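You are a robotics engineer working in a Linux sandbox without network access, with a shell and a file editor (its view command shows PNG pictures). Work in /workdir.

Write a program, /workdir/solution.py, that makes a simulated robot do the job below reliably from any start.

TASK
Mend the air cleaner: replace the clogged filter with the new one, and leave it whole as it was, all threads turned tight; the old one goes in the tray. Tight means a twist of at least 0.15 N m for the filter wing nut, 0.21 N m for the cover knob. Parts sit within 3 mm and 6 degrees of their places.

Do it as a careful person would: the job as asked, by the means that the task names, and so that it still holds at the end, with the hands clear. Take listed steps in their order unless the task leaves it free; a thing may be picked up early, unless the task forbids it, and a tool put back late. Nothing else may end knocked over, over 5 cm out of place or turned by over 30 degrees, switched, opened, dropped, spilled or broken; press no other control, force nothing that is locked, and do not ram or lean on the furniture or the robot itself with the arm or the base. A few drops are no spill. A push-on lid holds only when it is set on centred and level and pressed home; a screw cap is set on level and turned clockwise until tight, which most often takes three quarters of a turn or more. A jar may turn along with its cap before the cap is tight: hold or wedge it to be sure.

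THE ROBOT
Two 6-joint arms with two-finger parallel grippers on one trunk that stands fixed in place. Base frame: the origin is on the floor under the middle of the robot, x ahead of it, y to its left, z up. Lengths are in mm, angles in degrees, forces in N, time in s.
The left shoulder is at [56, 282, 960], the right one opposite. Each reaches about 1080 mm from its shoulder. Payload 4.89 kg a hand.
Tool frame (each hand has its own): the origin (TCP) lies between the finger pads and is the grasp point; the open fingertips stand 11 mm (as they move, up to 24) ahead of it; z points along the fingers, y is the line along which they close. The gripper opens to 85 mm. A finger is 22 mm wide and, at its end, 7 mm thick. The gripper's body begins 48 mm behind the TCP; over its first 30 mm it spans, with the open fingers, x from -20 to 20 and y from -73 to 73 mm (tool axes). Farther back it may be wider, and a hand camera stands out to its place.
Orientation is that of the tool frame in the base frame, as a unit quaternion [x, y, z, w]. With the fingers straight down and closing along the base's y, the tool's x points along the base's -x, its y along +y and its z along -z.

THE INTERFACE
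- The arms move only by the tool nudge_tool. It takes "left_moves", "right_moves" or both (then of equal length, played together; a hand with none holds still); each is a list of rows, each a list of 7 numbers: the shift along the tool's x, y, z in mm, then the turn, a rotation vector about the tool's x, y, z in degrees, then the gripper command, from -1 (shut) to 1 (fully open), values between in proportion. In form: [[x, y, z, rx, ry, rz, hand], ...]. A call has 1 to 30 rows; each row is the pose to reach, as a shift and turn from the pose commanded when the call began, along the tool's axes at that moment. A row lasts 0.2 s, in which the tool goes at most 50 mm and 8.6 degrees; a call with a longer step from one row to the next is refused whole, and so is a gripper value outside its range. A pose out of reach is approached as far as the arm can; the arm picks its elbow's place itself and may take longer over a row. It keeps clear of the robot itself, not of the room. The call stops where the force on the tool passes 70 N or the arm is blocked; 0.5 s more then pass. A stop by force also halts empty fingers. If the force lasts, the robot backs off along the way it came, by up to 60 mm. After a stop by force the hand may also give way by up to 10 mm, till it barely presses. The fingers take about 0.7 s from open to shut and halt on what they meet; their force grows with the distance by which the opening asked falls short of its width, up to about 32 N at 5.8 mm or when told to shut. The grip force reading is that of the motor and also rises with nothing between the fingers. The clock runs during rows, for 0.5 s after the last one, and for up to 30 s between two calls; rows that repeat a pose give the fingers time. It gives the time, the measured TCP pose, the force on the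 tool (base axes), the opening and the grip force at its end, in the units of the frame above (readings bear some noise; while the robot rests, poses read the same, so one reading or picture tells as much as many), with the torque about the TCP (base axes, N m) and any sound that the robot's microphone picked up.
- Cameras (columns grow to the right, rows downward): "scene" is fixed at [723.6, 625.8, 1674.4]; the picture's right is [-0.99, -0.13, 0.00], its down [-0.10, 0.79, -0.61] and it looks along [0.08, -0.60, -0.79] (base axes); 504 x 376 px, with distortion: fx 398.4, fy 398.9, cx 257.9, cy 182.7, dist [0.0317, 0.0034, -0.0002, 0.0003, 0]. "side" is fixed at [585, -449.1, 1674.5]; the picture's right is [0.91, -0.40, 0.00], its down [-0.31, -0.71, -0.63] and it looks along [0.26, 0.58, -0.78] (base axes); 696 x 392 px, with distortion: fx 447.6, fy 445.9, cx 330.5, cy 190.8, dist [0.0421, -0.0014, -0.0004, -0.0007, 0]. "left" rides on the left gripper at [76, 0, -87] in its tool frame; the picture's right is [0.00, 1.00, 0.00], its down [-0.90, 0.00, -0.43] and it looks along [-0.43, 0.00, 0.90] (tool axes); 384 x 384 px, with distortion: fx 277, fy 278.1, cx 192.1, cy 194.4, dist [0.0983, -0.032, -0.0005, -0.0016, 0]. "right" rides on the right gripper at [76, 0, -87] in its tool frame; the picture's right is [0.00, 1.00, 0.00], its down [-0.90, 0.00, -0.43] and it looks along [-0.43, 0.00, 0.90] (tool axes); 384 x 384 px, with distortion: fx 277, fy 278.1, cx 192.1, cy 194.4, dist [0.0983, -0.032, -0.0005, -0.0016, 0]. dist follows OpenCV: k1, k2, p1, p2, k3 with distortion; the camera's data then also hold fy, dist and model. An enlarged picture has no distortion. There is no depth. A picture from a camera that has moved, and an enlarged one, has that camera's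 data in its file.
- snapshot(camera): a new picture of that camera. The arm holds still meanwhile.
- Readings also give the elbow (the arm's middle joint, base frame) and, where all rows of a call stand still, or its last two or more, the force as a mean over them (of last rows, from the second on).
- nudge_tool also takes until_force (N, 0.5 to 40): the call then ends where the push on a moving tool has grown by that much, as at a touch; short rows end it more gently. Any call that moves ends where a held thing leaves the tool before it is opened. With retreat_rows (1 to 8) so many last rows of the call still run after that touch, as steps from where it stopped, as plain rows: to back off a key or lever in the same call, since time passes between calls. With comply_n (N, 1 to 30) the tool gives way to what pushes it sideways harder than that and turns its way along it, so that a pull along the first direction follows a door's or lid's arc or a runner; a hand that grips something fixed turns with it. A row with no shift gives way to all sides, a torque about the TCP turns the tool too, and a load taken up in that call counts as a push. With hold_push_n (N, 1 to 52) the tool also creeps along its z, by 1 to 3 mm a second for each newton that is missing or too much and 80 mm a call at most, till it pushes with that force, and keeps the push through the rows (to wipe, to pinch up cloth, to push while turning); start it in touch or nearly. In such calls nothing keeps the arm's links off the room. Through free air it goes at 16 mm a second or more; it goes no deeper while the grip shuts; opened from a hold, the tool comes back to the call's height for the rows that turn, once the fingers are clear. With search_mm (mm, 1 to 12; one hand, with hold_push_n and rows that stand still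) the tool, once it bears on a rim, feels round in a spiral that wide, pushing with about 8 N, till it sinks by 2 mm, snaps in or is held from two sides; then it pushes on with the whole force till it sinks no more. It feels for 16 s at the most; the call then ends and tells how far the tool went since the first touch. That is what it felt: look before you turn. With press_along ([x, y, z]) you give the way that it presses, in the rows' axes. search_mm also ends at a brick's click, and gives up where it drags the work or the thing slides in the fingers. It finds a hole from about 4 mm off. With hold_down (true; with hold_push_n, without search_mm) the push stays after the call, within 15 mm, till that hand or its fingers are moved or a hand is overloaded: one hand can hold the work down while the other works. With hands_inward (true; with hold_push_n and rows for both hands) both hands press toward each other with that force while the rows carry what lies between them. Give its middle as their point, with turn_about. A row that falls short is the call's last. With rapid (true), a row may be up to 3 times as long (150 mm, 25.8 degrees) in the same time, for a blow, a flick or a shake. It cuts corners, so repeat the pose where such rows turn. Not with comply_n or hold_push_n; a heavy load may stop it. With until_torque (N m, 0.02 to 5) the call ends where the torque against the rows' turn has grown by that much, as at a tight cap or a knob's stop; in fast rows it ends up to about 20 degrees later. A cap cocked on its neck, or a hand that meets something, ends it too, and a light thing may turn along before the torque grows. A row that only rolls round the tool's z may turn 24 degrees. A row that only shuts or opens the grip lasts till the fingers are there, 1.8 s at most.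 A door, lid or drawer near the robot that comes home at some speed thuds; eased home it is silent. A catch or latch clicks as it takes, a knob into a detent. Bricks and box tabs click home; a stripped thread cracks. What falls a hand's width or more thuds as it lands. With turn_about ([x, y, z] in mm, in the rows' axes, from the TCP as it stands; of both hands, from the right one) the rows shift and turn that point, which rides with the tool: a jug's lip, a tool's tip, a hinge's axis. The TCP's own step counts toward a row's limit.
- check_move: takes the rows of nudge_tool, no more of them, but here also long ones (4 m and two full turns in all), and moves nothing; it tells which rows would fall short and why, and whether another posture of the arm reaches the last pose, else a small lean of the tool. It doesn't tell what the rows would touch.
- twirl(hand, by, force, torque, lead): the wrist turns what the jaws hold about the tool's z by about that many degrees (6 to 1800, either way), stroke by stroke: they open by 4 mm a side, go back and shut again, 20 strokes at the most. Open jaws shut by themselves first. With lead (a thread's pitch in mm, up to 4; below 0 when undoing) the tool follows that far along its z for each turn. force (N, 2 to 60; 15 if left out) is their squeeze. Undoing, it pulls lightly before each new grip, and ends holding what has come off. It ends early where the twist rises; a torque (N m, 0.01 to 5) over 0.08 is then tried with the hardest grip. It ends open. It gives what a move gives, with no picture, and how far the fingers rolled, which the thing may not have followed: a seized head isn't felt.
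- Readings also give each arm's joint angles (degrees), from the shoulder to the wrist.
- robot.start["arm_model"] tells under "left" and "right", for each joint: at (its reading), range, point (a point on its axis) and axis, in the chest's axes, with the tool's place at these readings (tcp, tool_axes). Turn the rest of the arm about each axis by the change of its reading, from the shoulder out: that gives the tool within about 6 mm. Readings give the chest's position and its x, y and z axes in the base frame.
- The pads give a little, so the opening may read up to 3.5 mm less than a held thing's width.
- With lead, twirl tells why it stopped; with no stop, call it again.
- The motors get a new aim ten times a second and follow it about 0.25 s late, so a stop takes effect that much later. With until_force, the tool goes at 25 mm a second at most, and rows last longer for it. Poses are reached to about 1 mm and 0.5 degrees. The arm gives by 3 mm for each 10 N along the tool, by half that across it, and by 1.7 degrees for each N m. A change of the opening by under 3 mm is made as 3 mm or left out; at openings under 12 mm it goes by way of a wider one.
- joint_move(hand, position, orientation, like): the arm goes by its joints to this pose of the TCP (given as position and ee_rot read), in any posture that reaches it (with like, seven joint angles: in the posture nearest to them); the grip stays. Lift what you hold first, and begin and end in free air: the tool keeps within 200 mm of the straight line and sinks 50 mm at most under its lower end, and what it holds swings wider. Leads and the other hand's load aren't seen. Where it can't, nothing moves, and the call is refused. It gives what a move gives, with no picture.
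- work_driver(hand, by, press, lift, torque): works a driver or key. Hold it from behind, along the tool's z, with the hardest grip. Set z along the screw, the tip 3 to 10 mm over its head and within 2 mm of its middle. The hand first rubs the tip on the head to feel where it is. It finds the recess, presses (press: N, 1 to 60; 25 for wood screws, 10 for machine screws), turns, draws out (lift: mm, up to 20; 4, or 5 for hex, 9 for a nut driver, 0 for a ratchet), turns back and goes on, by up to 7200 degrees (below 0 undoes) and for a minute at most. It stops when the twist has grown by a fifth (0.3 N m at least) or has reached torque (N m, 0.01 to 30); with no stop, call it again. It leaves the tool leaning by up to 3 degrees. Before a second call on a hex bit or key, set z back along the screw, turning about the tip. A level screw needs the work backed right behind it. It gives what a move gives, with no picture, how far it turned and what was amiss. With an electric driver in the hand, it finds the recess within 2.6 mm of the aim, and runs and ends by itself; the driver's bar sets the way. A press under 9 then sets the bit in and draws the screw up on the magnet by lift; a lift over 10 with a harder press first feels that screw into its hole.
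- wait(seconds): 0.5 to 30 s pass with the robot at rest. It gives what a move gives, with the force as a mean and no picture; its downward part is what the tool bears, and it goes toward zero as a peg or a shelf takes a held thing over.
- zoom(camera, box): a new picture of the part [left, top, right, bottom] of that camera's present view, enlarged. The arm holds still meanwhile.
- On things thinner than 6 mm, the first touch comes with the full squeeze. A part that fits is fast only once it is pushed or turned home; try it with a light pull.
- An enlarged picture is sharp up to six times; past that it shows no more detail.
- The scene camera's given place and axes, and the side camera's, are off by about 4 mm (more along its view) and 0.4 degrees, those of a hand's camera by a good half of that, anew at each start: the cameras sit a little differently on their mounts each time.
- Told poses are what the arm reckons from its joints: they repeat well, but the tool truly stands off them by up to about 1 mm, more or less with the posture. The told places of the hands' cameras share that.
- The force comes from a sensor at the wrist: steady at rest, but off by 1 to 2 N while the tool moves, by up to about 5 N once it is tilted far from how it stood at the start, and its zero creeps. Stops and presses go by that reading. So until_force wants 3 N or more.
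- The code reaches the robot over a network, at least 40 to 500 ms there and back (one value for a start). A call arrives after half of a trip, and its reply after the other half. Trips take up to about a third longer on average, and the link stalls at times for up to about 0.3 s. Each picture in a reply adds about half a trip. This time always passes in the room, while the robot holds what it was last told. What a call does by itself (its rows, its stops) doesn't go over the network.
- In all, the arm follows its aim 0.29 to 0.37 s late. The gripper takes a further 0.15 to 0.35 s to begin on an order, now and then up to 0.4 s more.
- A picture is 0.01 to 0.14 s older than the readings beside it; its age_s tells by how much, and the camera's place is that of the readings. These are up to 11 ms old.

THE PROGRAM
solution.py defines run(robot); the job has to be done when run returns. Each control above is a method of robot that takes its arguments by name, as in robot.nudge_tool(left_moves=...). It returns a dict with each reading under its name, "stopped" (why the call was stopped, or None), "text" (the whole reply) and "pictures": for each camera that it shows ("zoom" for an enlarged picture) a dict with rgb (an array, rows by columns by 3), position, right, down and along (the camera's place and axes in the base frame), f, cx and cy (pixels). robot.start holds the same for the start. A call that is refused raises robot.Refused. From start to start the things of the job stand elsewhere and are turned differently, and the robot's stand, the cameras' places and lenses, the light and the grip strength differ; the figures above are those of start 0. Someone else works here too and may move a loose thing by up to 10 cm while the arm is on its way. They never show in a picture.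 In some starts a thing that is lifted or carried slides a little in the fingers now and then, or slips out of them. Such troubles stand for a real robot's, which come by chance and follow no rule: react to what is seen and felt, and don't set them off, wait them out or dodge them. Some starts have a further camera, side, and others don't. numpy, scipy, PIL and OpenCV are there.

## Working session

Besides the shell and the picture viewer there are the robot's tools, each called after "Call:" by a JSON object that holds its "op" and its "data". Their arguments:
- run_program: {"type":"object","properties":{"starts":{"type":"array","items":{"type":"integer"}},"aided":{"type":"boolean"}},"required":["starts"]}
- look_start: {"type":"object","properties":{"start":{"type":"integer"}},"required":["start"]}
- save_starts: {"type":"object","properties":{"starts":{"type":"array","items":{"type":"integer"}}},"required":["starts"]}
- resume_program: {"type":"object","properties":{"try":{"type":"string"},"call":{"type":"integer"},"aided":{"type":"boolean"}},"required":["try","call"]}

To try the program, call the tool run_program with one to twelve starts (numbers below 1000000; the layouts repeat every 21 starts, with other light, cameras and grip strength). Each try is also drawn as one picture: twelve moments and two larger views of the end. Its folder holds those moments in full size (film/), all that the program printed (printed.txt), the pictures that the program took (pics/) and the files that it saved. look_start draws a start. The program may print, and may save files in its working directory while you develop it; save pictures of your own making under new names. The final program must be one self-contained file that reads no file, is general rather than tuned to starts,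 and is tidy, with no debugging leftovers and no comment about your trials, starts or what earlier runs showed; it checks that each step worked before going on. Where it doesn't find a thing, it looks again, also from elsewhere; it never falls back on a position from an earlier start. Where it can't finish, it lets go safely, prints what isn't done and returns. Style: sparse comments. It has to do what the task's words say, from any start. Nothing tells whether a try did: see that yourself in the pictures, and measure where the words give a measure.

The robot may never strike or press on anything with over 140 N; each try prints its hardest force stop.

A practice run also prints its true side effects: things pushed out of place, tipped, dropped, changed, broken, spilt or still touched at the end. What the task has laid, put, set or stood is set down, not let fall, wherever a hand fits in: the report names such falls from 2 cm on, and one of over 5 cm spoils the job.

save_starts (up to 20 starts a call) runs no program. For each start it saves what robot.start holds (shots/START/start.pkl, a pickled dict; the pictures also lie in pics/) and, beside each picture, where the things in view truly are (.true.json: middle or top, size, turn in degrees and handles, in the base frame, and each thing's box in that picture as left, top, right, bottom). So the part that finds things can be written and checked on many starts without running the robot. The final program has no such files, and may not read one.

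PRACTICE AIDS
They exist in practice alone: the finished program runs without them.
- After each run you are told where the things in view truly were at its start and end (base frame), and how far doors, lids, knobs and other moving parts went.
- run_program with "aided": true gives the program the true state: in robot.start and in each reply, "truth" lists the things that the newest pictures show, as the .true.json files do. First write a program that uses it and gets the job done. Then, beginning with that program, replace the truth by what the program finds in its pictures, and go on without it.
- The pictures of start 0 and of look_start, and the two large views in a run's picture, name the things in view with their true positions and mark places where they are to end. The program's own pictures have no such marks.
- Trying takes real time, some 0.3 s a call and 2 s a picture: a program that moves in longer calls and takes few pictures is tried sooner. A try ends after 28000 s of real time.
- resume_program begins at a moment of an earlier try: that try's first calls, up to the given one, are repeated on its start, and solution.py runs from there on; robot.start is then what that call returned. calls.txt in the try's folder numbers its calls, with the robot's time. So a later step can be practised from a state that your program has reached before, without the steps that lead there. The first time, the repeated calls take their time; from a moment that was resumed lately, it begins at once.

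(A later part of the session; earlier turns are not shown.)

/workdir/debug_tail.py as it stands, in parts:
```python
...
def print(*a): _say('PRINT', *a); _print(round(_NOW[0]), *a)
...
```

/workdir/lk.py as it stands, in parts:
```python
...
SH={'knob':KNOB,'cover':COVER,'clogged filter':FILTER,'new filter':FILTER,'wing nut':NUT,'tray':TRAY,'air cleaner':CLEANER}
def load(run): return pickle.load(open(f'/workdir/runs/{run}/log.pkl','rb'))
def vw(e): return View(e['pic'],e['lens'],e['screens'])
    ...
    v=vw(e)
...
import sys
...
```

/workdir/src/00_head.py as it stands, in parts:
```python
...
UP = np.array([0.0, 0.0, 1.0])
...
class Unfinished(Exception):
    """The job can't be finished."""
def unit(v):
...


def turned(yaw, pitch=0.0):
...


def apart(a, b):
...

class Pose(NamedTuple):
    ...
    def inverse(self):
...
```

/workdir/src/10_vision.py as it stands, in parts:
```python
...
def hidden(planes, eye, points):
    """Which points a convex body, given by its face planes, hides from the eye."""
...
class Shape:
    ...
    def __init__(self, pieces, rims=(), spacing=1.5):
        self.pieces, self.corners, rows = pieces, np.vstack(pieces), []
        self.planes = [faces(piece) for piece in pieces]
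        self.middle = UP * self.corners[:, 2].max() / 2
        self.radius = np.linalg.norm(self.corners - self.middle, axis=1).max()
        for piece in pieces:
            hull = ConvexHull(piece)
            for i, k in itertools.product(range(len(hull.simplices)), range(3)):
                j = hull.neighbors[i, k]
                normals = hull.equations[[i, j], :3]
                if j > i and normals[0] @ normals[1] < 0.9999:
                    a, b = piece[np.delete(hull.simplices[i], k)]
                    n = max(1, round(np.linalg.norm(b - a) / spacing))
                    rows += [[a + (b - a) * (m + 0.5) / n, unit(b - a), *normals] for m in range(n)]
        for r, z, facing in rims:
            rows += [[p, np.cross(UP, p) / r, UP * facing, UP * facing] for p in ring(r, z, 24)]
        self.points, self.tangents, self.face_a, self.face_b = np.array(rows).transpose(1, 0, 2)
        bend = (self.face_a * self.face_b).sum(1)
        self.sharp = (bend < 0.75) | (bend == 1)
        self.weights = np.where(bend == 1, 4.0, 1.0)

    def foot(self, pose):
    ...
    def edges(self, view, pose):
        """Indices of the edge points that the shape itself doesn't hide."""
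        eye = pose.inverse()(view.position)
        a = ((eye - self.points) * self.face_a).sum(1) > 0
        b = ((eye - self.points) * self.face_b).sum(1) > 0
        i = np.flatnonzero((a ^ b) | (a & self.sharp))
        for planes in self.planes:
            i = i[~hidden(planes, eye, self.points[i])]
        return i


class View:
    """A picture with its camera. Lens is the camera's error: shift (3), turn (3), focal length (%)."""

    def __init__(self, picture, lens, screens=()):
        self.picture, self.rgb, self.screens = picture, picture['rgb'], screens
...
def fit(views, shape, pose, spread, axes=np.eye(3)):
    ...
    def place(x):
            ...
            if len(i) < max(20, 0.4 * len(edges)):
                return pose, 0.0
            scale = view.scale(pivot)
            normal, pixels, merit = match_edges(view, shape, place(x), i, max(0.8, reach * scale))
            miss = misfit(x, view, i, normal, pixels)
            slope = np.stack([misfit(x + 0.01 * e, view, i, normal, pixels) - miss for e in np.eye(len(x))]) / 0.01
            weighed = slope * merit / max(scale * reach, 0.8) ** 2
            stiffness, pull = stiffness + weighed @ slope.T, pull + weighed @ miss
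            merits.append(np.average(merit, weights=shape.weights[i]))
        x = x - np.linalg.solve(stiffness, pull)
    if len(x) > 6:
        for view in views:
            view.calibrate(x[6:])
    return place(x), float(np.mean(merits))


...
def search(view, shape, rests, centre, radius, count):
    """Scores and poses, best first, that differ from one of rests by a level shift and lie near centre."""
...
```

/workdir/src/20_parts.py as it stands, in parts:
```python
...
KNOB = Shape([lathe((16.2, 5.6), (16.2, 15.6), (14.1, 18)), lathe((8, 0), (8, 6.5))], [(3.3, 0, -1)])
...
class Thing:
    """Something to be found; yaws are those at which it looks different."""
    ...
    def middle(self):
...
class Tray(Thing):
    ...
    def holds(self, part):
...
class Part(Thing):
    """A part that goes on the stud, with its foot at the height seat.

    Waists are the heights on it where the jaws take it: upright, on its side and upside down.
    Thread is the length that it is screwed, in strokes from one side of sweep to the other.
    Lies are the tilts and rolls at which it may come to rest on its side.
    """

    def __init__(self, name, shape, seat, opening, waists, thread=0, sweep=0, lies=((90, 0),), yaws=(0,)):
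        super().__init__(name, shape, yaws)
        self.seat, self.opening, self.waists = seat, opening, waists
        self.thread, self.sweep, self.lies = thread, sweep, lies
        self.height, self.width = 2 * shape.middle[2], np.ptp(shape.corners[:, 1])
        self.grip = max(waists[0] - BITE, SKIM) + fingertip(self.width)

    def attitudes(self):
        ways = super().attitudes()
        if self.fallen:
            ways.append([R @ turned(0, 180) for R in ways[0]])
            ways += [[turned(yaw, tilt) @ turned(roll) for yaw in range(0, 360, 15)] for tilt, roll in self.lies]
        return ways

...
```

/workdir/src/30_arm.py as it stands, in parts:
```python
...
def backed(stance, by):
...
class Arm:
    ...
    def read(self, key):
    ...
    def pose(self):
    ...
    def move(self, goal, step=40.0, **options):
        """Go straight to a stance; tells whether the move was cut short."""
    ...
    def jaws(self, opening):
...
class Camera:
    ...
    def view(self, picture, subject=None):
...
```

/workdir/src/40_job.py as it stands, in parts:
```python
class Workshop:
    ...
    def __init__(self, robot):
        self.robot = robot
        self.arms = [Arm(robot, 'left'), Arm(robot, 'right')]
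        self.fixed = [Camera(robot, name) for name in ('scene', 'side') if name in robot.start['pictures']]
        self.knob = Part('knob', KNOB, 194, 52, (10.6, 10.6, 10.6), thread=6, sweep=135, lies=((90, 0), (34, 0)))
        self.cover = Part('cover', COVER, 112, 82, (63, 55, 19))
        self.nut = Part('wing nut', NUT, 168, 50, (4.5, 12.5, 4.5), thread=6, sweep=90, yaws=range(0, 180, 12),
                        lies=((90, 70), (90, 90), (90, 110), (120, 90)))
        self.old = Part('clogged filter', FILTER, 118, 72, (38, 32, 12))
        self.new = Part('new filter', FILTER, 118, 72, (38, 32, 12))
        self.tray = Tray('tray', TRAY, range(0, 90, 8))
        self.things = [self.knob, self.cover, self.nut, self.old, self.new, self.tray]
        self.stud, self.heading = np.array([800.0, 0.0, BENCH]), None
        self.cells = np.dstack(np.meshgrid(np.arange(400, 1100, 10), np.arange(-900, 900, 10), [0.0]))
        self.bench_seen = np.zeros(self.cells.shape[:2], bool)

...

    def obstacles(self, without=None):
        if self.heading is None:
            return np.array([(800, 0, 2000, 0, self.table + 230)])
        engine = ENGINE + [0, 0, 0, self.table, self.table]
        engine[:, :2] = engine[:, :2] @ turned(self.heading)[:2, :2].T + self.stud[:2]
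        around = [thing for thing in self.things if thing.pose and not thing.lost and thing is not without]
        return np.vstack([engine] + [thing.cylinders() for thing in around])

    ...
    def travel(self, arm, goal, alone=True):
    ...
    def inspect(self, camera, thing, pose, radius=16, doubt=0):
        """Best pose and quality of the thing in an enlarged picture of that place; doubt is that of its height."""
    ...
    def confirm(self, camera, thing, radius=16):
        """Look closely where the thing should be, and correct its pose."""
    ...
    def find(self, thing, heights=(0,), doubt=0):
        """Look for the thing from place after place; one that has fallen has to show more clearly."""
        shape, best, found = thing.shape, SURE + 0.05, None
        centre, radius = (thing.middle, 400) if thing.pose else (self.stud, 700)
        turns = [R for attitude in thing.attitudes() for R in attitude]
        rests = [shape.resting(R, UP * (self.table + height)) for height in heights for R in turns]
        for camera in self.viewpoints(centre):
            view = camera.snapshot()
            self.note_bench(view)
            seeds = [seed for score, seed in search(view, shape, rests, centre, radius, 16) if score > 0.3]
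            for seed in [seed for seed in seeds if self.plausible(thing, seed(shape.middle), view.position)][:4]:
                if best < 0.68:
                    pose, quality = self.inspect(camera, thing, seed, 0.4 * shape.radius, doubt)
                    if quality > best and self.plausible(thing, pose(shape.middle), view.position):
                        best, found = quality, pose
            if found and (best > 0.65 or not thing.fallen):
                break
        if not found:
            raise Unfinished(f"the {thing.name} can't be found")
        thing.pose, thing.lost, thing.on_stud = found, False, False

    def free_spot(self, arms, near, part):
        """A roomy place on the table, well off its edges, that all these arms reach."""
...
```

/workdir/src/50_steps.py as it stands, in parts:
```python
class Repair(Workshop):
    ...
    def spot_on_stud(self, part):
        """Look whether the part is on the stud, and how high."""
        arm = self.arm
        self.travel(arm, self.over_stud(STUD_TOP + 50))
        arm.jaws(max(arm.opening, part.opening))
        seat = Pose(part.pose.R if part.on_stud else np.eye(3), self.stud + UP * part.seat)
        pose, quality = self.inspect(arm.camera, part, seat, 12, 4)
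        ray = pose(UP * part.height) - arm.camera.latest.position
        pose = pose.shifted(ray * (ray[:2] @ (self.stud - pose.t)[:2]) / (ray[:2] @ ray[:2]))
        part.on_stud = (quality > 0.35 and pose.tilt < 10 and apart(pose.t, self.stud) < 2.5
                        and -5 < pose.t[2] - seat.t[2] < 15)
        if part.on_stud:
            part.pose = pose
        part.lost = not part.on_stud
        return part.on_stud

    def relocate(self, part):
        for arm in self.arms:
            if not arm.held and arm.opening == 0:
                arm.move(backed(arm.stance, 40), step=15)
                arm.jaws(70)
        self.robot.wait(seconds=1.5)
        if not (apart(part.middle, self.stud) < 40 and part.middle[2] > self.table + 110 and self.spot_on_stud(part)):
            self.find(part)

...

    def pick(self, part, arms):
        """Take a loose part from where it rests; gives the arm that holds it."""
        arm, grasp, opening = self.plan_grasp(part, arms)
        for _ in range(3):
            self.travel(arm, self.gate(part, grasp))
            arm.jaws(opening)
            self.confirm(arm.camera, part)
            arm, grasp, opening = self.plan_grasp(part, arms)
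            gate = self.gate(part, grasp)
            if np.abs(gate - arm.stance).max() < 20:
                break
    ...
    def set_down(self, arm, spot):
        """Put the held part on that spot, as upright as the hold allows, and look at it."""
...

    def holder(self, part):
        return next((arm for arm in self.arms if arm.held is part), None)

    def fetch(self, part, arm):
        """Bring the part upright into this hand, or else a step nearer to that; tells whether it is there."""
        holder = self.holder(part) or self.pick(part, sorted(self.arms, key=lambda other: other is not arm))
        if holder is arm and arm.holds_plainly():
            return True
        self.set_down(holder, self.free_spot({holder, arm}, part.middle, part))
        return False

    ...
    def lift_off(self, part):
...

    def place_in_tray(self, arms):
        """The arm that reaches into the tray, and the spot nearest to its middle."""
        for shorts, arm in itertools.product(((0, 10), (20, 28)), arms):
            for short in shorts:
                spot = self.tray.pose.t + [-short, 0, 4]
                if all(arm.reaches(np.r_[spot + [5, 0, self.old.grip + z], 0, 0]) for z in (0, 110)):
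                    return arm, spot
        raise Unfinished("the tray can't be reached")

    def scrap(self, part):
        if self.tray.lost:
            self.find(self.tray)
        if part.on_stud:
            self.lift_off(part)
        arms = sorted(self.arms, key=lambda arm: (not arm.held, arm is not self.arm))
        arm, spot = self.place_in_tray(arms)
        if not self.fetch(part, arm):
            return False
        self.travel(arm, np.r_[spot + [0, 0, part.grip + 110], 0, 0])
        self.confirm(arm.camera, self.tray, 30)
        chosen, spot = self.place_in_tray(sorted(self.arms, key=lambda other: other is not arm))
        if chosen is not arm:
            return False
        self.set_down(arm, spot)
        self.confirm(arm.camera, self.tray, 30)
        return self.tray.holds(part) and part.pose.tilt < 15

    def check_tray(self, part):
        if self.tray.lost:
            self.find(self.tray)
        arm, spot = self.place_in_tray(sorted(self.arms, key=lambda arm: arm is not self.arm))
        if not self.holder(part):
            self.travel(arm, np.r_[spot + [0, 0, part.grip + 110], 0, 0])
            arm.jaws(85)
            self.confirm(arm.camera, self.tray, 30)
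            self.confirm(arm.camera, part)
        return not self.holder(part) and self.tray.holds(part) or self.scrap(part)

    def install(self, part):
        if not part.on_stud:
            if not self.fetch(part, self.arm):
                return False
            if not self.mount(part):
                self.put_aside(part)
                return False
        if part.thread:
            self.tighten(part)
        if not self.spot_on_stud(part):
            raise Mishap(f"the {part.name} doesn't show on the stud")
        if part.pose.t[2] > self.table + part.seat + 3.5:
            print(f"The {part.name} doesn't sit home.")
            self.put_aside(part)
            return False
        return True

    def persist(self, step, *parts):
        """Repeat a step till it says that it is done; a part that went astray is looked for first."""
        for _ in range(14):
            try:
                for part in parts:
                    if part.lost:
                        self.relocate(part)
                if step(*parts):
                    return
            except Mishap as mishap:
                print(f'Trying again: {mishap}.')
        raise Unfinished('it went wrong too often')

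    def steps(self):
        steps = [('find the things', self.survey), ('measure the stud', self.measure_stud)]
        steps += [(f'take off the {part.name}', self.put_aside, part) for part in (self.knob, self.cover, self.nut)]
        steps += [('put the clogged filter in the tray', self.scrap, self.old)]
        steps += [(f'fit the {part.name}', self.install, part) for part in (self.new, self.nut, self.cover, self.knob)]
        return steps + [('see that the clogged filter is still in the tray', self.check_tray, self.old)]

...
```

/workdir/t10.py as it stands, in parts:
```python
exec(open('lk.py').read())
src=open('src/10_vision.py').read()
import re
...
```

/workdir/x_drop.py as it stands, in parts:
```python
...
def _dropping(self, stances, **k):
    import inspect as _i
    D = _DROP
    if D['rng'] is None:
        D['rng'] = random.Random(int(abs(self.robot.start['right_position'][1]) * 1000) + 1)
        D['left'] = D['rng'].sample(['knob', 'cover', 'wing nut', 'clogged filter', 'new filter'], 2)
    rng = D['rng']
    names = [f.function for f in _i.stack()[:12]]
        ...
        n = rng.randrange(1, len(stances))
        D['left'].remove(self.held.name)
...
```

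```bash
cd /workdir; f(){ grep "PRINT\|DROP\|inspect\|PLAN\|> find\|spot_on" runs/022_start$1/trace.txt | awk -v a=$2 -v b=$3 '$1>=a&&$1<=b' | awk '!/ q 0\.[0-4]/ || /PRINT/' | head -${4:-14} | cut -c1-175; echo; }; f 33 355 800 50; f 30 460 620 12
```

```text
 357.7 DROP wing nut [759.3 264.9 910.8]
 360.5 PRINT Trying again: the wing nut slipped out of the fingers.
 365.5 > find wing nut
 365.5   inspect#20 left wing nut [767.6 256.2 748.8] yaw 42 tilt 0 moved [  2.    1.8 -19.4] q 0.7 true [768.0, 255.0, 749.0] yaw 42.0 tilt 0
 399.5   inspect#21 left tray [744.  -35.3 752.2] yaw 68 tilt 0 moved [-0.2 -1.5  0. ] q 0.82 true [744.0, -37.0, 752.0] yaw -112.0 tilt 0
 406.7   inspect#22 left clogged filter [743.4 -34.1 768.7] yaw -1 tilt 0 moved [-0.6  0.8  0.1] q 0.68 true [745.0, -35.0, 769.0] yaw -91.0 tilt 0
 406.7   inspect#23 left tray [744.2 -35.3 752.2] yaw 67 tilt 0 moved [ 0.3  0.  -0. ] q 0.89 true [744.0, -37.0, 752.0] yaw -112.0 tilt 0
 406.7   PLAN new filter tilt 0 left [750.1 206.6 793.6   0.    0. ] 72
 409.6   inspect#24 left new filter [749.6 206.3 764.7] yaw 2 tilt 0 moved [-0.6 -0.3  0.1] q 0.67 true [750.0, 206.0, 765.0] yaw 71.0 tilt 0
 409.6   PLAN new filter tilt 0 left [749.7 206.3 793.7   0.    0. ] 72
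 412.9   inspect#25 left new filter [748.8 207.  764.6] yaw -1 tilt 0 moved [-0.5  0.6 -0. ] q 0.68 true [750.0, 206.0, 765.0] yaw 71.0 tilt 0
 419.1 DROP new filter [749.6 205.8 832.7]
 422.3 PRINT Trying again: the new filter slipped out of the fingers.
 427.3 > find new filter
 427.3   inspect#27 left new filter [749.8 206.3 764.7] yaw 1 tilt 0 moved [-1.  -0.2  0.1] q 0.71 true [751.0, 206.0, 765.0] yaw 80.0 tilt 0
 427.3   PLAN new filter tilt 0 left [749.9 206.3 793.7   0.    0. ] 72
 435.7   inspect#28 left new filter [750.  206.6 764.7] yaw 1 tilt 0 moved [0.  0.3 0.1] q 0.66 true [751.0, 206.0, 765.0] yaw 80.0 tilt 0
 435.7   PLAN new filter tilt 0 left [750.  206.6 793.8   0.    0. ] 72
 439.6   inspect#29 left new filter [748.9 207.  764.7] yaw -1 tilt 0 moved [-0.8  0.3 -0. ] q 0.68 true [751.0, 206.0, 765.0] yaw 80.0 tilt 0
 459.8 > spot_on_stud new filter
 461.7   inspect#31 left new filter [819.2 200.8 882.3] yaw -2 tilt 1 moved [ 0.6 -0.  -0.3] q 0.68 true [820.0, 200.0, 883.0] yaw 80.0 tilt 0
 461.7   PLAN wing nut tilt 0 left [772.1 260.2 768.   41.6 -30. ] 31
 469.5   inspect#32 left wing nut [767.8 256.2 749.2] yaw 42 tilt 180 moved [ 0.2  0.  19.4] q 0.75 true [768.0, 255.0, 749.0] yaw 42.0 tilt 0
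 469.5   PLAN wing nut tilt 180 left [761.5 250.5 766.4  42.2  45. ] 50
 475.6   inspect#33 left wing nut [768.3 256.9 748.8] yaw 41 tilt 0 moved [  0.6   0.7 -19.4] q 0.57 true [768.0, 255.0, 749.0] yaw 42.0 tilt 0
 475.6   PLAN wing nut tilt 0 left [772.8 260.9 768.   41.5 -30. ] 31
 483.5   inspect#34 left wing nut [767.8 256.4 749.2] yaw 42 tilt 180 moved [-0.5 -0.5 19.4] q 0.75 true [768.0, 255.0, 749.0] yaw 42.0 tilt 0
 483.5   PLAN wing nut tilt 180 left [761.5 250.7 766.4  41.9  45. ] 50
 498.4 PRINT Trying again: the wing nut isn't where it was.
 500.4 > find wing nut
 500.4   inspect#38 left wing nut [898.5 443.2 748.3] yaw -33 tilt 89 moved [-0.3 -4.7 -0.1] q 0.62 true [768.0, 255.0, 749.0] yaw 42.0 tilt 0
 500.4   inspect#39 left wing nut [874.5 252.9 748.2] yaw -62 tilt 90 moved [ 5.7  2.3 -0. ] q 0.6 true [768.0, 255.0, 749.0] yaw 42.0 tilt 0
 500.4   inspect#40 left wing nut [889.8 433.  748.3] yaw -40 tilt 90 moved [-0.7 -3.4  0.1] q 0.53 true [768.0, 255.0, 749.0] yaw 42.0 tilt 0
 500.4   inspect#43 scene wing nut [677.3 -95.5 750. ] yaw -124 tilt 77 moved [ 2.7 -4.3 -0.4] q 0.52 true [768.0, 255.0, 749.0] yaw 42.0 tilt 0
 500.4   inspect#44 scene wing nut [795.7 249.3 750.9] yaw 12 tilt 68 moved [ 5.2  3.3 -0.9] q 0.55 true [768.0, 255.0, 749.0] yaw 42.0 tilt 0
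 500.4   inspect#48 side wing nut [740.3 335.9 750.1] yaw -71 tilt 75 moved [-3.  -1.8 -0.5] q 0.59 true [768.0, 255.0, 749.0] yaw 42.0 tilt 0
 500.4   inspect#49 side wing nut [987.  505.3 749.7] yaw 85 tilt 125 moved [ 12.  -13.6   3.8] q 0.56 true [768.0, 255.0, 749.0] yaw 42.0 tilt 0
 500.4   inspect#50 side wing nut [646.6 201.6 749.3] yaw -41 tilt 82 moved [ 5.9 10.  -0.2] q 0.61 true [768.0, 255.0, 749.0] yaw 42.0 tilt 0
 541.7   inspect#52 left wing nut [783.5 252.7 749.6] yaw 93 tilt 80 moved [-1.7 -0.9 -0.3] q 0.56 true [768.0, 255.0, 749.0] yaw 42.0 tilt 0
 541.7   inspect#53 left wing nut [772.  246.4 749.5] yaw 78 tilt 80 moved [-6.9  2.6 -0.3] q 0.55 true [768.0, 255.0, 749.0] yaw 42.0 tilt 0
 541.7   inspect#54 left wing nut [767.9 255.3 748.8] yaw 42 tilt 0 moved [-0.3 -0.1  0. ] q 0.62 true [768.0, 255.0, 749.0] yaw 42.0 tilt 0
 541.7   inspect#55 left wing nut [782.6 411.8 750.3] yaw 132 tilt 97 moved [ 3.  -0.   3.3] q 0.51 true [768.0, 255.0, 749.0] yaw 42.0 tilt 0
 564.4   inspect#57 left wing nut [787.3 252.6 749.9] yaw 89 tilt 91 moved [12.2  1.2  1.9] q 0.56 true [768.0, 255.0, 749.0] yaw 42.0 tilt 0
 564.4   inspect#58 left wing nut [784.7 411.7 747.7] yaw 65 tilt 104 moved [-4.4  1.4  1.8] q 0.55 true [768.0, 255.0, 749.0] yaw 42.0 tilt 0
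 564.4   inspect#60 left wing nut [767.3 254.8 748.8] yaw 42 tilt 0 moved [ 2.6 -1.2  0. ] q 0.6 true [768.0, 255.0, 749.0] yaw 42.0 tilt 0
 581.9   inspect#62 left wing nut [785.5 406.9 748.2] yaw -71 tilt 92 moved [-11.3 -10.    0.3] q 0.53 true [768.0, 255.0, 749.0] yaw 42.0 tilt 0
 581.9   inspect#64 left wing nut [873.7 192.6 748.1] yaw 92 tilt 128 moved [11.4 -1.4 -4.9] q 0.55 true [768.0, 255.0, 749.0] yaw 42.0 tilt 0
 581.9   inspect#65 left wing nut [767.  255.4 748.8] yaw 42 tilt 0 moved [ 0.9 -1.5  0. ] q 0.65 true [768.0, 255.0, 749.0] yaw 42.0 tilt 0
 581.9   PLAN wing nut tilt 0 left [771.5 259.4 768.   41.6 -30. ] 31
 606.6   inspect#66 left wing nut [767.9 256.4 749.2] yaw 42 tilt 180 moved [ 0.9  1.  19.4] q 0.75 true [768.0, 255.0, 749.0] yaw 42.0 tilt 0

 463.0 DROP wing nut [799.7 193.9 912.6]
 466.4 PRINT Trying again: the wing nut slipped out of the fingers.
 472.2 > find wing nut
 472.2   inspect#52 left wing nut [850.1 194.4 749.3] yaw 74 tilt 0 moved [-0.8  1.1  0. ] q 0.67 true [850.0, 194.0, 749.0] yaw -106.0 tilt 0
 472.2   inspect#53 left wing nut [958.2 218.4 748.7] yaw -72 tilt 90 moved [-4.4 -3.3 -0.1] q 0.69 true [850.0, 194.0, 749.0] yaw -106.0 tilt 0
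 519.0   inspect#54 left clogged filter [691.5 -38.6 765.2] yaw 1 tilt 0 moved [0.  0.8 0.1] q 0.8 true [692.0, -39.0, 765.0] yaw -90.0 tilt 0
 519.0   PLAN clogged filter tilt 0 right [691.5 -38.6 787.2   0.    0. ] 72
 529.4   inspect#55 right clogged filter [691.5 -39.1 765.3] yaw 0 tilt 0 moved [ 0.  -0.5  0.1] q 0.79 true [692.0, -39.0, 765.0] yaw -90.0 tilt 0
 529.4   PLAN clogged filter tilt 0 right [691.4 -39.1 787.3   0.    0. ] 72
 533.5   inspect#56 right clogged filter [690.8 -39.6 765.4] yaw 1 tilt 1 moved [-0.6 -0.5  0.1] q 0.77 true [692.0, -39.0, 765.0] yaw -90.0 tilt 0
 541.5   inspect#57 right tray [ 860.9 -208.6  752.7] yaw 90 tilt 0 moved [ -1.1 -15.8  -0. ] q 0.92 true [860.0, -210.0, 752.0] yaw -90.0 tilt 0
 549.9   inspect#58 right clogged filter [ 861.  -208.7  769.1] yaw 0 tilt 0 moved [ 0.6 -0.6  0.1] q 0.69 true [861.0, -209.0, 769.0] yaw -90.0 tilt 0
```

```bash
cd /workdir; python3 lk.py 5 200 022_start33:32,32r,33,38,39,50,54 022_start30:52,53 022_start38:16,18,20,27 020_start3:21,23
```

```text
(no output)
```

View /workdir/v/a.png

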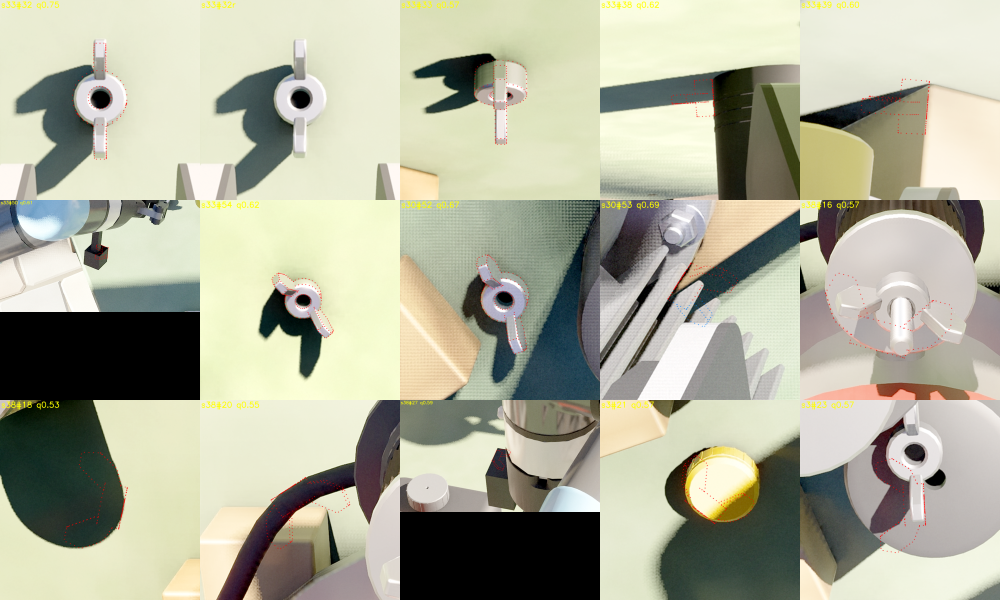

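```bash
cd /workdir; python3 - <<'EOF'
def sub(f,a,b):
    s=open(f).read(); assert s.count(a)==1,(f,a,s.count(a)); open(f,'w').write(s.replace(a,b))
V='src/10_vision.py'; P='src/20_parts.py'; J='src/40_job.py'; S='src/50_steps.py'; A='src/30_arm.py'
sub(V,'''        self.sharp = (bend < 0.75) | (bend == 1)
        self.weights = np.where(bend == 1, 4.0, 1.0)
''','''        self.rim = bend == 1
        self.sharp = (bend < 0.75) | self.rim
''')
sub(V,'''            i = i[~hidden(planes, eye, self.points[i])]
        return i
''','''            i = i[~hidden(planes, eye, self.points[i])]
        return i

    def weights(self, view, pose):
        """Holes tell one end from the other, so their rims count more, the more squarely they are seen."""
        squareness = (unit(pose.inverse()(view.position) - self.points) * self.face_a).sum(1)
        return np.where(self.rim, 4.5 * np.abs(squareness), 1.0)
''')
sub(V,"weights=shape.weights[i]","weights=shape.weights(view, place(x))[i]")
sub(P,'''    Lies are the tilts and rolls at which it may come to rest on its side.
    """

    def __init__(self, name, shape, seat, opening, waists, thread=0, sweep=0, lies=((90, 0),), yaws=(0,)):''','''    Lies are the tilts and rolls at which it may come to rest after a fall.
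    """

    def __init__(self, name, shape, seat, opening, waists, thread=0, sweep=0, lies=((90, 0), (180, 0)), yaws=(0,)):''')
sub(P,'''        if self.fallen:
            ways.append([R @ turned(0, 180) for R in ways[0]])
            ways += [[turned(yaw, tilt) @ turned(roll) for yaw in range(0, 360, 15)] for tilt, roll in self.lies]
''','''        for tilt, roll in self.lies if self.fallen else ():
            ways.append([turned(yaw, tilt) @ turned(roll) for yaw in (range(0, 360, 15) if tilt < 180 else self.yaws)])
''')
sub(J,'''        self.knob = Part('knob', KNOB, 194, 52, (10.6, 10.6, 10.6), thread=6, sweep=135, lies=((90, 0), (34, 0)))''',
'''        self.knob = Part('knob', KNOB, 194, 52, (10.6, 10.6, 10.6), thread=6, sweep=135,
                         lies=((34, 0), (90, 0), (180, 0)))''')
sub(S,'''        pose, quality = self.inspect(arm.camera, part, seat, 12, 4)
''','''        pose, quality = self.inspect(arm.camera, Thing(part.name, part.shape, part.yaws), seat, 12, 4)
''')
sub(S,'''                arm.move(backed(arm.stance, 40), step=15)
''','''                arm.jaws(14)
                arm.move(backed(arm.stance, 40), step=15)
''')
sub(S,'''        if part.on_stud:
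            self.lift_off(part)
        if self.arm.held:
            self.set_down(self.arm, self.free_spot([self.arm], self.stud + [-50, 220 * self.arm.sign, 0], part))
        return True
''','''        """Stand the part at a free place, from the stud or from wherever it has fallen."""
        if part.on_stud:
            self.lift_off(part)
        arm = self.holder(part) or self.pick(part, self.arm)
        near = self.stud + [-50, 220 * self.arm.sign, 0] if arm is self.arm else part.middle
        self.set_down(arm, self.free_spot({arm, self.arm}, near, part))
        return part.pose.tilt < 15
''')
sub(S,'''    def pick(self, part, arms):
        """Take a loose part from where it rests; gives the arm that holds it."""
''','''    def pick(self, part, favourite):
        """Take a loose part from where it rests; gives the arm that holds it."""
        arms = self.ranked(favourite)
''')
sub(S,"self.pick(part, sorted(self.arms, key=lambda other: other is not arm))","self.pick(part, arm)")
sub(S,'''    def place_in_tray(self, arms):''','''    def place_in_tray(self, favourite):''')
sub(S,"itertools.product(((0, 10), (20, 28)), arms)","itertools.product(((0, 10), (20, 28)), self.ranked(favourite))")
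sub(S,'''        arms = sorted(self.arms, key=lambda arm: (not arm.held, arm is not self.arm))
        arm, spot = self.place_in_tray(arms)
''','''        arm, spot = self.place_in_tray(self.holder(part) or self.arm)
''')
sub(S,"self.place_in_tray(sorted(self.arms, key=lambda other: other is not arm))","self.place_in_tray(arm)")
sub(S,"self.place_in_tray(sorted(self.arms, key=lambda arm: arm is not self.arm))","self.place_in_tray(self.arm)")
sub(S,'''    def holder(self, part):
        return next((arm for arm in self.arms if arm.held is part), None)

''','')
sub(J,'''    def obstacles(self''','''    def ranked(self, favourite):
        return sorted(self.arms, key=lambda arm: arm is not favourite)

    def holder(self, part):
        return next((arm for arm in self.arms if arm.held is part), None)

    def obstacles(self''')
EOF
./build.sh dev
cat > t14.py <<'EOF'
exec(open('lk.py').read())
for f in sorted(glob.glob('/workdir/src/[45]*.py')): exec(open(f).read())
import re,collections,sys
class R: start=pickle.load(open('shots/0/start.pkl','rb'))
W=Repair(R); TH={t.name:t for t in W.things}
def reinspect(e):
    class C:
        def zoom(s,*a): return vw(e)
    t=TH[e['name']]; t.fallen=True
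    return W.inspect(C(),t,Pose(*e['seed']),*e['args'])
if __name__=='__main__':
  D=collections.defaultdict(list)
  for f in sorted(glob.glob('runs/02[02]_*/trace.txt')):
    L=load(f[5:-10]); infind=False
    for l in open(f):
        if '> ' in l: infind='> find' in l
        m=re.search(r'inspect#(\d+) (\w+) (.*?) \[(.*?)\] yaw (\S+) tilt (\S+) .* q (\S+) true \[(.*?)\] yaw (\S+) tilt (\S+)',l)
        if m and infind and float(m[7])>0.45 and float(l.split()[0])>60 and m[3]!='tray':
            e=L[int(m[1])]; pose,q=reinspect(e)
            p=pose(SH[e['name']].middle); t=np.array(m[8].split(','),float)
            ok='ok' if apart(p,t)<15 and abs(pose.tilt-float(m[10]))<25 else 'class' if apart(p,t)<20 else 'false'
            D[m[3],ok].append((round(q,2),float(m[7]),f[5:-10]+'#'+m[1],m[2],round(pose.tilt),m[10]))
  for k in sorted(D):
    q=np.array([x[0] for x in D[k]]); print(k,len(q),np.percentile(q,[0,10,50,90,100]).round(2))
    if k[1]!='ok': print('    ',sorted(D[k])[::-1][:4])
    else: print('    ',sorted(D[k])[:3])
EOF
time python3 t14.py
```

```text
1269 solution.py
('clogged filter', 'false') 3 [0.31 0.33 0.42 0.54 0.57]
     [(0.57, 0.69, '020_start25#22', 'left', 90, '90'), (0.42, 0.55, '020_start2#27', 'right', 89, '90'), (0.31, 0.5, '020_start19#28', 'left', 90, '0')]
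('clogged filter', 'ok') 9 [0.6  0.62 0.69 0.78 0.84]
     [(0.6, 0.63, '020_start27#31', 'left', 89, '90'), (0.62, 0.65, '020_start25#19', 'left', 91, '90'), (0.65, 0.52, '020_start22#27', 'left', 90, '90')]
('cover', 'false') 6 [0.35 0.4  0.46 0.57 0.62]
     [(0.62, 0.73, '020_start35#53', 'left', 90, '46'), (0.52, 0.52, '020_start34#20', 'left', 180, '90'), (0.46, 0.57, '020_start34#19', 'left', 89, '90'), (0.46, 0.46, '020_start38#19', 'left', 0, '180')]
('cover', 'ok') 16 [0.76 0.8  0.85 0.88 0.89]
     [(0.76, 0.76, '020_start28#22', 'left', 0, '0'), (0.78, 0.78, '022_start30#48', 'left', 0, '0'), (0.81, 0.79, '020_start38#21', 'scene', 180, '180')]
('knob', 'class') 2 [0.63 0.64 0.67 0.7  0.71]
     [(0.71, 0.71, '022_start28#16', 'left', 37, '90'), (0.63, 0.63, '020_start38#97', 'left', 98, '180')]
('knob', 'false') 12 [0.28 0.32 0.46 0.58 0.67]
     [(0.67, 0.67, '020_start22#70', 'right', 86, '90'), (0.58, 0.58, '020_start22#16', 'left', 93, '90'), (0.55, 0.55, '020_start28#18', 'left', 91, '0'), (0.49, 0.49, '020_start38#82', 'left', 36, '180')]
('knob', 'ok') 15 [0.62 0.72 0.78 0.85 0.88]
     [(0.62, 0.62, '020_start22#69', 'right', 92, '90'), (0.72, 0.72, '022_start23#24', 'right', 0, '0'), (0.73, 0.72, '022_start27#16', 'left', 180, '180')]
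('new filter', 'ok') 13 [0.64 0.68 0.74 0.77 0.82]
     [(0.64, 0.53, '020_start28#48', 'left', 90, '90'), (0.68, 0.68, '020_start27#49', 'left', 0, '0'), (0.69, 0.7, '020_start3#34', 'left', 0, '0')]
('wing nut', 'class') 7 [0.28 0.28 0.34 0.57 0.71]
     [(0.71, 0.71, '022_start33#105', 'left', 180, '0'), (0.48, 0.57, '022_start33#96', 'left', 121, '0'), (0.39, 0.56, '022_start33#57', 'left', 91, '0'), (0.34, 0.55, '022_start33#53', 'left', 128, '0')]
('wing nut', 'false') 58 [0.22 0.25 0.31 0.41 0.53]
     [(0.53, 0.52, '020_start3#20', 'left', 180, '0'), (0.5, 0.67, '022_start33#74', 'left', 89, '0'), (0.5, 0.65, '022_start33#79', 'left', 89, '0'), (0.49, 0.62, '022_start33#38', 'left', 89, '0')]
('wing nut', 'ok') 26 [0.6  0.66 0.68 0.74 0.79]
     [(0.6, 0.6, '022_start33#60', 'left', 0, '0'), (0.62, 0.62, '022_start33#54', 'left', 0, '0'), (0.65, 0.65, '022_start33#65', 'left', 0, '0')]
real	1m33.241s
user	1m32.641s
sys	0m0.664s
```

```bash
cd /workdir; python3 - <<'EOF'
def sub(f,a,b):
    s=open(f).read(); assert s.count(a)==1,(f,a,s.count(a)); open(f,'w').write(s.replace(a,b))
V='src/10_vision.py'; P='src/20_parts.py'; J='src/40_job.py'; S='src/50_steps.py'; A='src/30_arm.py'
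s=open(S).read()
i=s.index('    def scrap(self'); j=s.index('    def install(self')
s=s[:i]+'''    def visit_tray(self, arm, spot):
        self.travel(arm, np.r_[spot + UP * (self.old.grip + 110), 0, 0])
        self.confirm(arm.camera, self.tray, 30)

    def scrap(self, part, tray):
        if part.on_stud:
            self.lift_off(part)
        arm, spot = self.place_in_tray(self.holder(part) or self.arm)
        if not self.fetch(part, arm):
            return False
        self.visit_tray(arm, spot)
        chosen, spot = self.place_in_tray(arm)
        if chosen is not arm:
            return False
        self.set_down(arm, spot)
        self.confirm(arm.camera, tray, 30)
        return tray.holds(part) and part.pose.tilt < 15

    def check_tray(self, part, tray):
        if not self.holder(part):
            arm, spot = self.place_in_tray(self.arm)
            self.visit_tray(arm, spot)
            self.confirm(arm.camera, part)
            if tray.holds(part):
                return True
        return self.scrap(part, tray)

'''+s[j:]
open(S,'w').write(s)
sub(S,"self.scrap, self.old)]","self.scrap, self.old, self.tray)]")
sub(S,"[('see that the clogged filter is still in the tray', self.check_tray, self.old)]","[('check the tray once more', self.check_tray, self.old, self.tray)]")
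sub(S,'''    def persist(self, step, *parts):
        """Repeat a step till it says that it is done; a part that went astray is looked for first."""
        for _ in range(14):
            try:
                for part in parts:
                    if part.lost:
                        self.relocate(part)
                if step(*parts):''','''    def persist(self, step, *things):
        """Repeat a step till it says that it is done; a thing that went astray is looked for first."""
        for _ in range(14):
            try:
                for thing in things:
                    if thing.lost:
                        self.relocate(thing)
                if step(*things):''')
sub(S,'''    def relocate(self, part):
        for arm in self.arms:''','''    def relocate(self, thing):
        for arm in self.arms:''')
sub(S,'''        if not (apart(part.middle, self.stud) < 40 and part.middle[2] > self.table + 110 and self.spot_on_stud(part)):
            self.find(part)''','''        was_over_stud = apart(thing.middle, self.stud) < 40 and thing.middle[2] > self.table + 110
        if not (was_over_stud and self.spot_on_stud(thing)):
            self.find(thing)''')
sub(J,'''            raise Unfinished(f"the {thing.name} can't be found")
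''','''            trouble, thing.fallen = Unfinished if thing.fallen else Mishap, True
            raise trouble(f"the {thing.name} can't be found")
''')
EOF
sed -i 's/\* 1000) + 1)/* 1000) + 2)/' x_drop.py; ./build.sh dev x_drop.py
```

```text
1296 solution.py
```

Call:
{"op": "run_program", "data": {"starts": [2,19,25,20,28,29,31,38,36,30,37,33], "aided": true}}

```text
start 2: the program ran to its end; ended at 585 s after 269 calls; force stops 0; side effects: none; picture: runs/023_start2/film.png
truly, at the start (base frame, mm): new filter middle [847.0, -95.0, 765.0], turned 7.0 degrees; air cleaner cover middle [820.0, -150.0, 893.0], turned -90.0 degrees; cover knob middle [820.0, -150.0, 943.0], turned -90.0 degrees; scrap pan top [802.0, -274.0, 744.0], turned 116.0 degrees
truly, at the end (base frame, mm): new filter middle [847.0, -95.0, 765.0], turned 7.0 degrees; air cleaner cover middle [688.0, -381.0, 781.0], turned -90.0 degrees; filter wing nut middle [753.0, -257.0, 753.0], turned 98.0 degrees; cover knob middle [769.0, -450.0, 749.0], turned 43.0 degrees; clogged filter middle [820.0, -150.0, 883.0], turned -90.0 degrees; scrap pan top [802.0, -274.0, 744.0], turned 116.0 degrees
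390 Trying again: the wing nut slipped out of the fingers.
397 Trying again: the wing nut can't be reached.
411 Trying again: the wing nut can't be reached.
426 Trying again: the wing nut can't be reached.
439 Trying again: the wing nut can't be reached.
453 Trying again: the wing nut can't be reached.
466 Trying again: the wing nut can't be reached.
480 Trying again: the wing nut can't be reached.
493 Trying again: the wing nut can't be reached.
507 Trying again: the wing nut can't be reached.
522 Trying again: the wing nut can't be reached.
536 Trying again: the wing nut can't be reached.
550 Trying again: the wing nut can't be reached.
566 Trying again: the wing nut can't be reached.
566 Stopped: it went wrong too often. Not done: take off the wing nut, put the clogged filter in the tray, fit the new filter, fit the wing nut, fit the cover, fit the knob, check the tray once more.
cpu 159

start 19: the program ran to its end; ended at 915 s after 489 calls; force stops 0; side effects: none; picture: runs/023_start19/film.png
truly, at the start (base frame, mm): new filter middle [783.0, 154.0, 765.0], turned -103.0 degrees; air cleaner cover middle [820.0, 200.0, 893.0], turned -90.0 degrees; cover knob middle [820.0, 200.0, 943.0], turned -90.0 degrees; scrap pan top [865.0, 3.0, 744.0], turned -4.0 degrees
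truly, at the end (base frame, mm): new filter middle [820.0, 199.0, 883.0], turned -119.0 degrees; air cleaner cover middle [820.0, 200.0, 893.0], turned -90.0 degrees; cover knob middle [820.0, 200.0, 943.0], turned -47.0 degrees; clogged filter middle [846.0, 3.0, 769.0], turned -90.0 degrees; scrap pan top [865.0, 3.0, 744.0], turned -4.0 degrees
172 Trying again: the knob slipped out of the fingers.
907 The air cleaner is whole again, with the new filter; the clogged one is in the tray.
cpu 22

start 25: the program ran to its end; ended at 891 s after 511 calls; force stops 0; side effects: none; picture: runs/023_start25/film.png
truly, at the start (base frame, mm): new filter middle [759.0, 115.0, 765.0], turned 168.0 degrees; air cleaner cover middle [820.0, 250.0, 893.0], turned -90.0 degrees; cover knob middle [820.0, 250.0, 943.0], turned -90.0 degrees; scrap pan top [822.0, -27.0, 744.0], turned 41.0 degrees
truly, at the end (base frame, mm): new filter middle [820.0, 250.0, 883.0], turned 136.0 degrees; air cleaner cover middle [820.0, 251.0, 893.0], turned -90.0 degrees; filter wing nut middle [820.0, 250.0, 917.0], turned -40.0 degrees; cover knob middle [820.0, 250.0, 943.0], turned 18.0 degrees; clogged filter middle [824.0, -26.0, 769.0], turned -90.0 degrees; scrap pan top [822.0, -27.0, 744.0], turned 41.0 degrees
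174 Trying again: the knob slipped out of the fingers.
456 Trying again: the new filter slipped out of the fingers.
883 The air cleaner is whole again, with the new filter; the clogged one is in the tray.
cpu 28

start 20: the program ran to its end; ended at 946 s after 531 calls; force stops 0; side effects: none; picture: runs/023_start20/film.png
truly, at the start (base frame, mm): new filter middle [821.0, -50.0, 765.0], turned -82.0 degrees; air cleaner cover middle [820.0, 100.0, 893.0], turned -90.0 degrees; cover knob middle [820.0, 100.0, 943.0], turned -90.0 degrees; scrap pan top [860.0, -210.0, 744.0], turned -90.0 degrees
truly, at the end (base frame, mm): new filter middle [820.0, 99.0, 883.0], turned -82.0 degrees; air cleaner cover middle [820.0, 99.0, 893.0], turned -89.0 degrees; filter wing nut middle [820.0, 100.0, 917.0], turned -40.0 degrees; cover knob middle [820.0, 100.0, 943.0], turned 12.0 degrees; clogged filter middle [858.0, -213.0, 769.0], turned -151.0 degrees; scrap pan top [860.0, -210.0, 744.0], turned -90.0 degrees
393 Trying again: the wing nut slipped out of the fingers.
453 Trying again: the clogged filter slipped out of the fingers.
937 The air cleaner is whole again, with the new filter; the clogged one is in the tray.
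cpu 38

start 28: the program ran to its end; ended at 1553 s after 917 calls; force stops 0; side effects: none; picture: runs/023_start28/film.png
truly, at the start (base frame, mm): new filter middle [838.0, -19.0, 765.0], turned 30.0 degrees; air cleaner cover middle [820.0, 150.0, 893.0], turned -90.0 degrees; cover knob middle [820.0, 150.0, 943.0], turned -90.0 degrees; scrap pan top [860.0, -160.0, 744.0], turned -90.0 degrees
truly, at the end (base frame, mm): new filter middle [821.0, 149.0, 883.0], turned 30.0 degrees; air cleaner cover middle [876.0, 559.0, 769.0], turned -172.0 degrees; filter wing nut middle [820.0, 150.0, 917.0], turned -42.0 degrees; cover knob middle [765.0, 372.0, 749.0], turned 179.0 degrees; clogged filter middle [863.0, -159.0, 769.0], turned -121.0 degrees; scrap pan top [860.0, -160.0, 744.0], turned -90.0 degrees
176 Trying again: the knob slipped out of the fingers.
237 Trying again: the cover slipped out of the fingers.
264 Trying again: the cover slipped out of the fingers.
525 Trying again: the clogged filter isn't where it was.
794 Trying again: the cover slipped out of the fingers.
887 Trying again: the cover can't be reached.
987 Trying again: the cover isn't where it was.
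1043 Trying again: the cover isn't where it was.
1115 Trying again: the cover can't be reached.
1167 Trying again: the cover isn't where it was.
1248 Trying again: the cover isn't where it was.
1264 Trying again: the cover isn't where it was.
1278 Trying again: the cover isn't where it was.
1352 Trying again: the cover can't be reached.
1440 Trying again: the cover isn't where it was.
1519 Trying again: the cover can't be reached.
1529 Trying again: the cover can't be reached.
1540 Trying again: the cover can't be reached.
1540 Stopped: it went wrong too often. Not done: fit the cover, fit the knob, check the tray once more.
cpu 444

start 29: the program ran to its end; ended at 1095 s after 517 calls; force stops 0; side effects: none; picture: runs/023_start29/film.png
truly, at the start (base frame, mm): new filter middle [737.0, 94.0, 765.0], turned -59.0 degrees; air cleaner cover middle [820.0, 200.0, 893.0], turned -90.0 degrees; cover knob middle [820.0, 200.0, 943.0], turned -90.0 degrees; scrap pan top [788.0, -35.0, 744.0], turned 162.0 degrees
truly, at the end (base frame, mm): new filter middle [820.0, 200.0, 883.0], turned -74.0 degrees; air cleaner cover middle [820.0, 199.0, 893.0], turned -90.0 degrees; cover knob middle [820.0, 200.0, 943.0], turned 15.0 degrees; clogged filter middle [787.0, -34.0, 769.0], turned -90.0 degrees; scrap pan top [788.0, -35.0, 744.0], turned 162.0 degrees
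436 Trying again: the wing nut slipped out of the fingers.
544 Trying again: the new filter slipped out of the fingers.
1086 The air cleaner is whole again, with the new filter; the clogged one is in the tray.
cpu 44

start 31: the program ran to its end; ended at 942 s after 487 calls; force stops 0; side effects: none; picture: runs/023_start31/film.png
truly, at the start (base frame, mm): new filter middle [667.0, -77.0, 765.0], turned -50.0 degrees; air cleaner cover middle [820.0, 150.0, 893.0], turned -90.0 degrees; cover knob middle [820.0, 150.0, 943.0], turned -90.0 degrees; scrap pan top [864.0, -64.0, 744.0], turned 1.0 degrees
truly, at the end (base frame, mm): new filter middle [820.0, 150.0, 883.0], turned -49.0 degrees; air cleaner cover middle [820.0, 150.0, 893.0], turned -90.0 degrees; cover knob middle [820.0, 150.0, 943.0], turned 62.0 degrees; clogged filter middle [865.0, -69.0, 769.0], turned -90.0 degrees; scrap pan top [864.0, -64.0, 744.0], turned 1.0 degrees
183 Trying again: the knob slipped out of the fingers.
521 Trying again: the new filter slipped out of the fingers.
931 The air cleaner is whole again, with the new filter; the clogged one is in the tray.
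cpu 25

start 38: the program ran to its end; ended at 1022 s after 491 calls; force stops 0; side effects: none; picture: runs/023_start38/film.png
truly, at the start (base frame, mm): new filter middle [784.0, -10.0, 765.0], turned -85.0 degrees; air cleaner cover middle [820.0, 150.0, 893.0], turned -90.0 degrees; cover knob middle [820.0, 150.0, 943.0], turned -90.0 degrees; scrap pan top [860.0, -160.0, 744.0], turned -90.0 degrees
truly, at the end (base frame, mm): new filter middle [821.0, 149.0, 883.0], turned -118.0 degrees; air cleaner cover middle [819.0, 150.0, 893.0], turned -95.0 degrees; cover knob middle [820.0, 150.0, 943.0], turned 15.0 degrees; clogged filter middle [859.0, -160.0, 769.0], turned -89.0 degrees; scrap pan top [860.0, -160.0, 744.0], turned -90.0 degrees
439 Trying again: the wing nut slipped out of the fingers.
578 Trying again: the new filter slipped out of the fingers.
1010 The air cleaner is whole again, with the new filter; the clogged one is in the tray.
cpu 34

start 36: the program ran to its end; ended at 1498 s after 823 calls; force stops 0; side effects: air filter old was dropped, not set down; picture: runs/023_start36/film.png
truly, at the start (base frame, mm): new filter middle [727.0, 99.0, 765.0], turned 163.0 degrees; air cleaner cover middle [820.0, 150.0, 893.0], turned -90.0 degrees; cover knob middle [820.0, 150.0, 943.0], turned -90.0 degrees; scrap pan top [860.0, -160.0, 744.0], turned -90.0 degrees
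truly, at the end (base frame, mm): new filter middle [727.0, 99.0, 765.0], turned 163.0 degrees; air cleaner cover middle [690.0, 292.0, 781.0], turned -90.0 degrees; filter wing nut middle [819.0, 470.0, 749.0], turned 0.0 degrees; cover knob middle [771.0, 370.0, 749.0], turned 47.0 degrees; clogged filter middle [780.0, 116.0, 764.0], turned -167.0 degrees; scrap pan top [860.0, -160.0, 744.0], turned -90.0 degrees
424 Trying again: the wing nut slipped out of the fingers.
496 Trying again: the clogged filter slipped out of the fingers.
503 Trying again: the clogged filter can't be reached.
591 Trying again: the clogged filter can't be reached.
690 Trying again: the clogged filter can't be reached.
792 Trying again: the clogged filter can't be reached.
894 Trying again: the clogged filter can't be reached.
992 Trying again: the clogged filter can't be reached.
1094 Trying again: the clogged filter can't be reached.
1191 Trying again: the clogged filter can't be reached.
1290 Trying again: the clogged filter can't be reached.
1388 Trying again: the clogged filter can't be reached.
1443 Trying again: the clogged filter can't be reached.
1453 Trying again: the clogged filter can't be reached.
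1474 Trying again: the clogged filter can't be reached.
1474 Stopped: it went wrong too often. Not done: put the clogged filter in the tray, fit the new filter, fit the wing nut, fit the cover, fit the knob, check the tray once more.
cpu 457

start 30: the program ran to its end; ended at 1091 s after 596 calls; force stops 0; side effects: none; picture: runs/023_start30/film.png
truly, at the start (base frame, mm): new filter middle [790.0, 21.0, 765.0], turned 167.0 degrees; air cleaner cover middle [820.0, 100.0, 893.0], turned -90.0 degrees; cover knob middle [820.0, 100.0, 943.0], turned -90.0 degrees; scrap pan top [860.0, -210.0, 744.0], turned -90.0 degrees
truly, at the end (base frame, mm): new filter middle [820.0, 100.0, 883.0], turned -165.0 degrees; air cleaner cover middle [821.0, 100.0, 893.0], turned -84.0 degrees; filter wing nut middle [820.0, 100.0, 917.0], turned -30.0 degrees; cover knob middle [820.0, 100.0, 943.0], turned 13.0 degrees; clogged filter middle [862.0, -208.0, 769.0], turned -120.0 degrees; scrap pan top [860.0, -210.0, 744.0], turned -90.0 degrees
409 Trying again: the clogged filter slipped out of the fingers.
590 Trying again: the new filter slipped out of the fingers.
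1082 The air cleaner is whole again, with the new filter; the clogged one is in the tray.
cpu 61

start 37: the program ran to its end; ended at 349 s after 231 calls; force stops 0; side effects: air cover on the floor; picture: runs/023_start37/film.png
truly, at the start (base frame, mm): new filter middle [792.0, -49.0, 765.0], turned 176.0 degrees; air cleaner cover middle [820.0, 150.0, 893.0], turned -90.0 degrees; cover knob middle [820.0, 150.0, 943.0], turned -90.0 degrees; scrap pan top [860.0, -160.0, 744.0], turned -90.0 degrees
truly, at the end (base frame, mm): new filter middle [792.0, -49.0, 765.0], turned 176.0 degrees; air cleaner cover middle [552.0, 1060.0, 29.0], turned 76.0 degrees; filter wing nut middle [820.0, 150.0, 917.0], turned -90.0 degrees; cover knob middle [786.0, 361.0, 749.0], turned 125.0 degrees; clogged filter middle [820.0, 150.0, 883.0], turned -90.0 degrees; scrap pan top [860.0, -160.0, 744.0], turned -90.0 degrees
192 Trying again: the cover slipped out of the fingers.
272 Trying again: the cover isn't where it was.
281 Trying again: the cover isn't where it was.
340 Stopped: the cover can't be found. Not done: take off the cover, take off the wing nut, put the clogged filter in the tray, fit the new filter, fit the wing nut, fit the cover, fit the knob, check the tray once more.
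cpu 90

start 33: the program ran to its end; ended at 389 s after 220 calls; force stops 0; side effects: air knob on the floor; picture: runs/023_start33/film.png
truly, at the start (base frame, mm): new filter middle [750.0, 206.0, 765.0], turned 71.0 degrees; air cleaner cover middle [820.0, 200.0, 893.0], turned -90.0 degrees; cover knob middle [820.0, 200.0, 943.0], turned -90.0 degrees; scrap pan top [744.0, -37.0, 744.0], turned -112.0 degrees
truly, at the end (base frame, mm): new filter middle [750.0, 206.0, 765.0], turned 71.0 degrees; air cleaner cover middle [820.0, 200.0, 893.0], turned -90.0 degrees; scrap pan top [744.0, -37.0, 744.0], turned -112.0 degrees
150 Trying again: the knob slipped out of the fingers.
240 Trying again: the knob isn't where it was.
301 Trying again: the knob can't be reached.
358 Trying again: the knob can't be reached.
378 Stopped: the knob can't be found. Not done: take off the knob, take off the cover, take off the wing nut, put the clogged filter in the tray, fit the new filter, fit the wing nut, fit the cover, fit the knob, check the tray once more.
cpu 153
```

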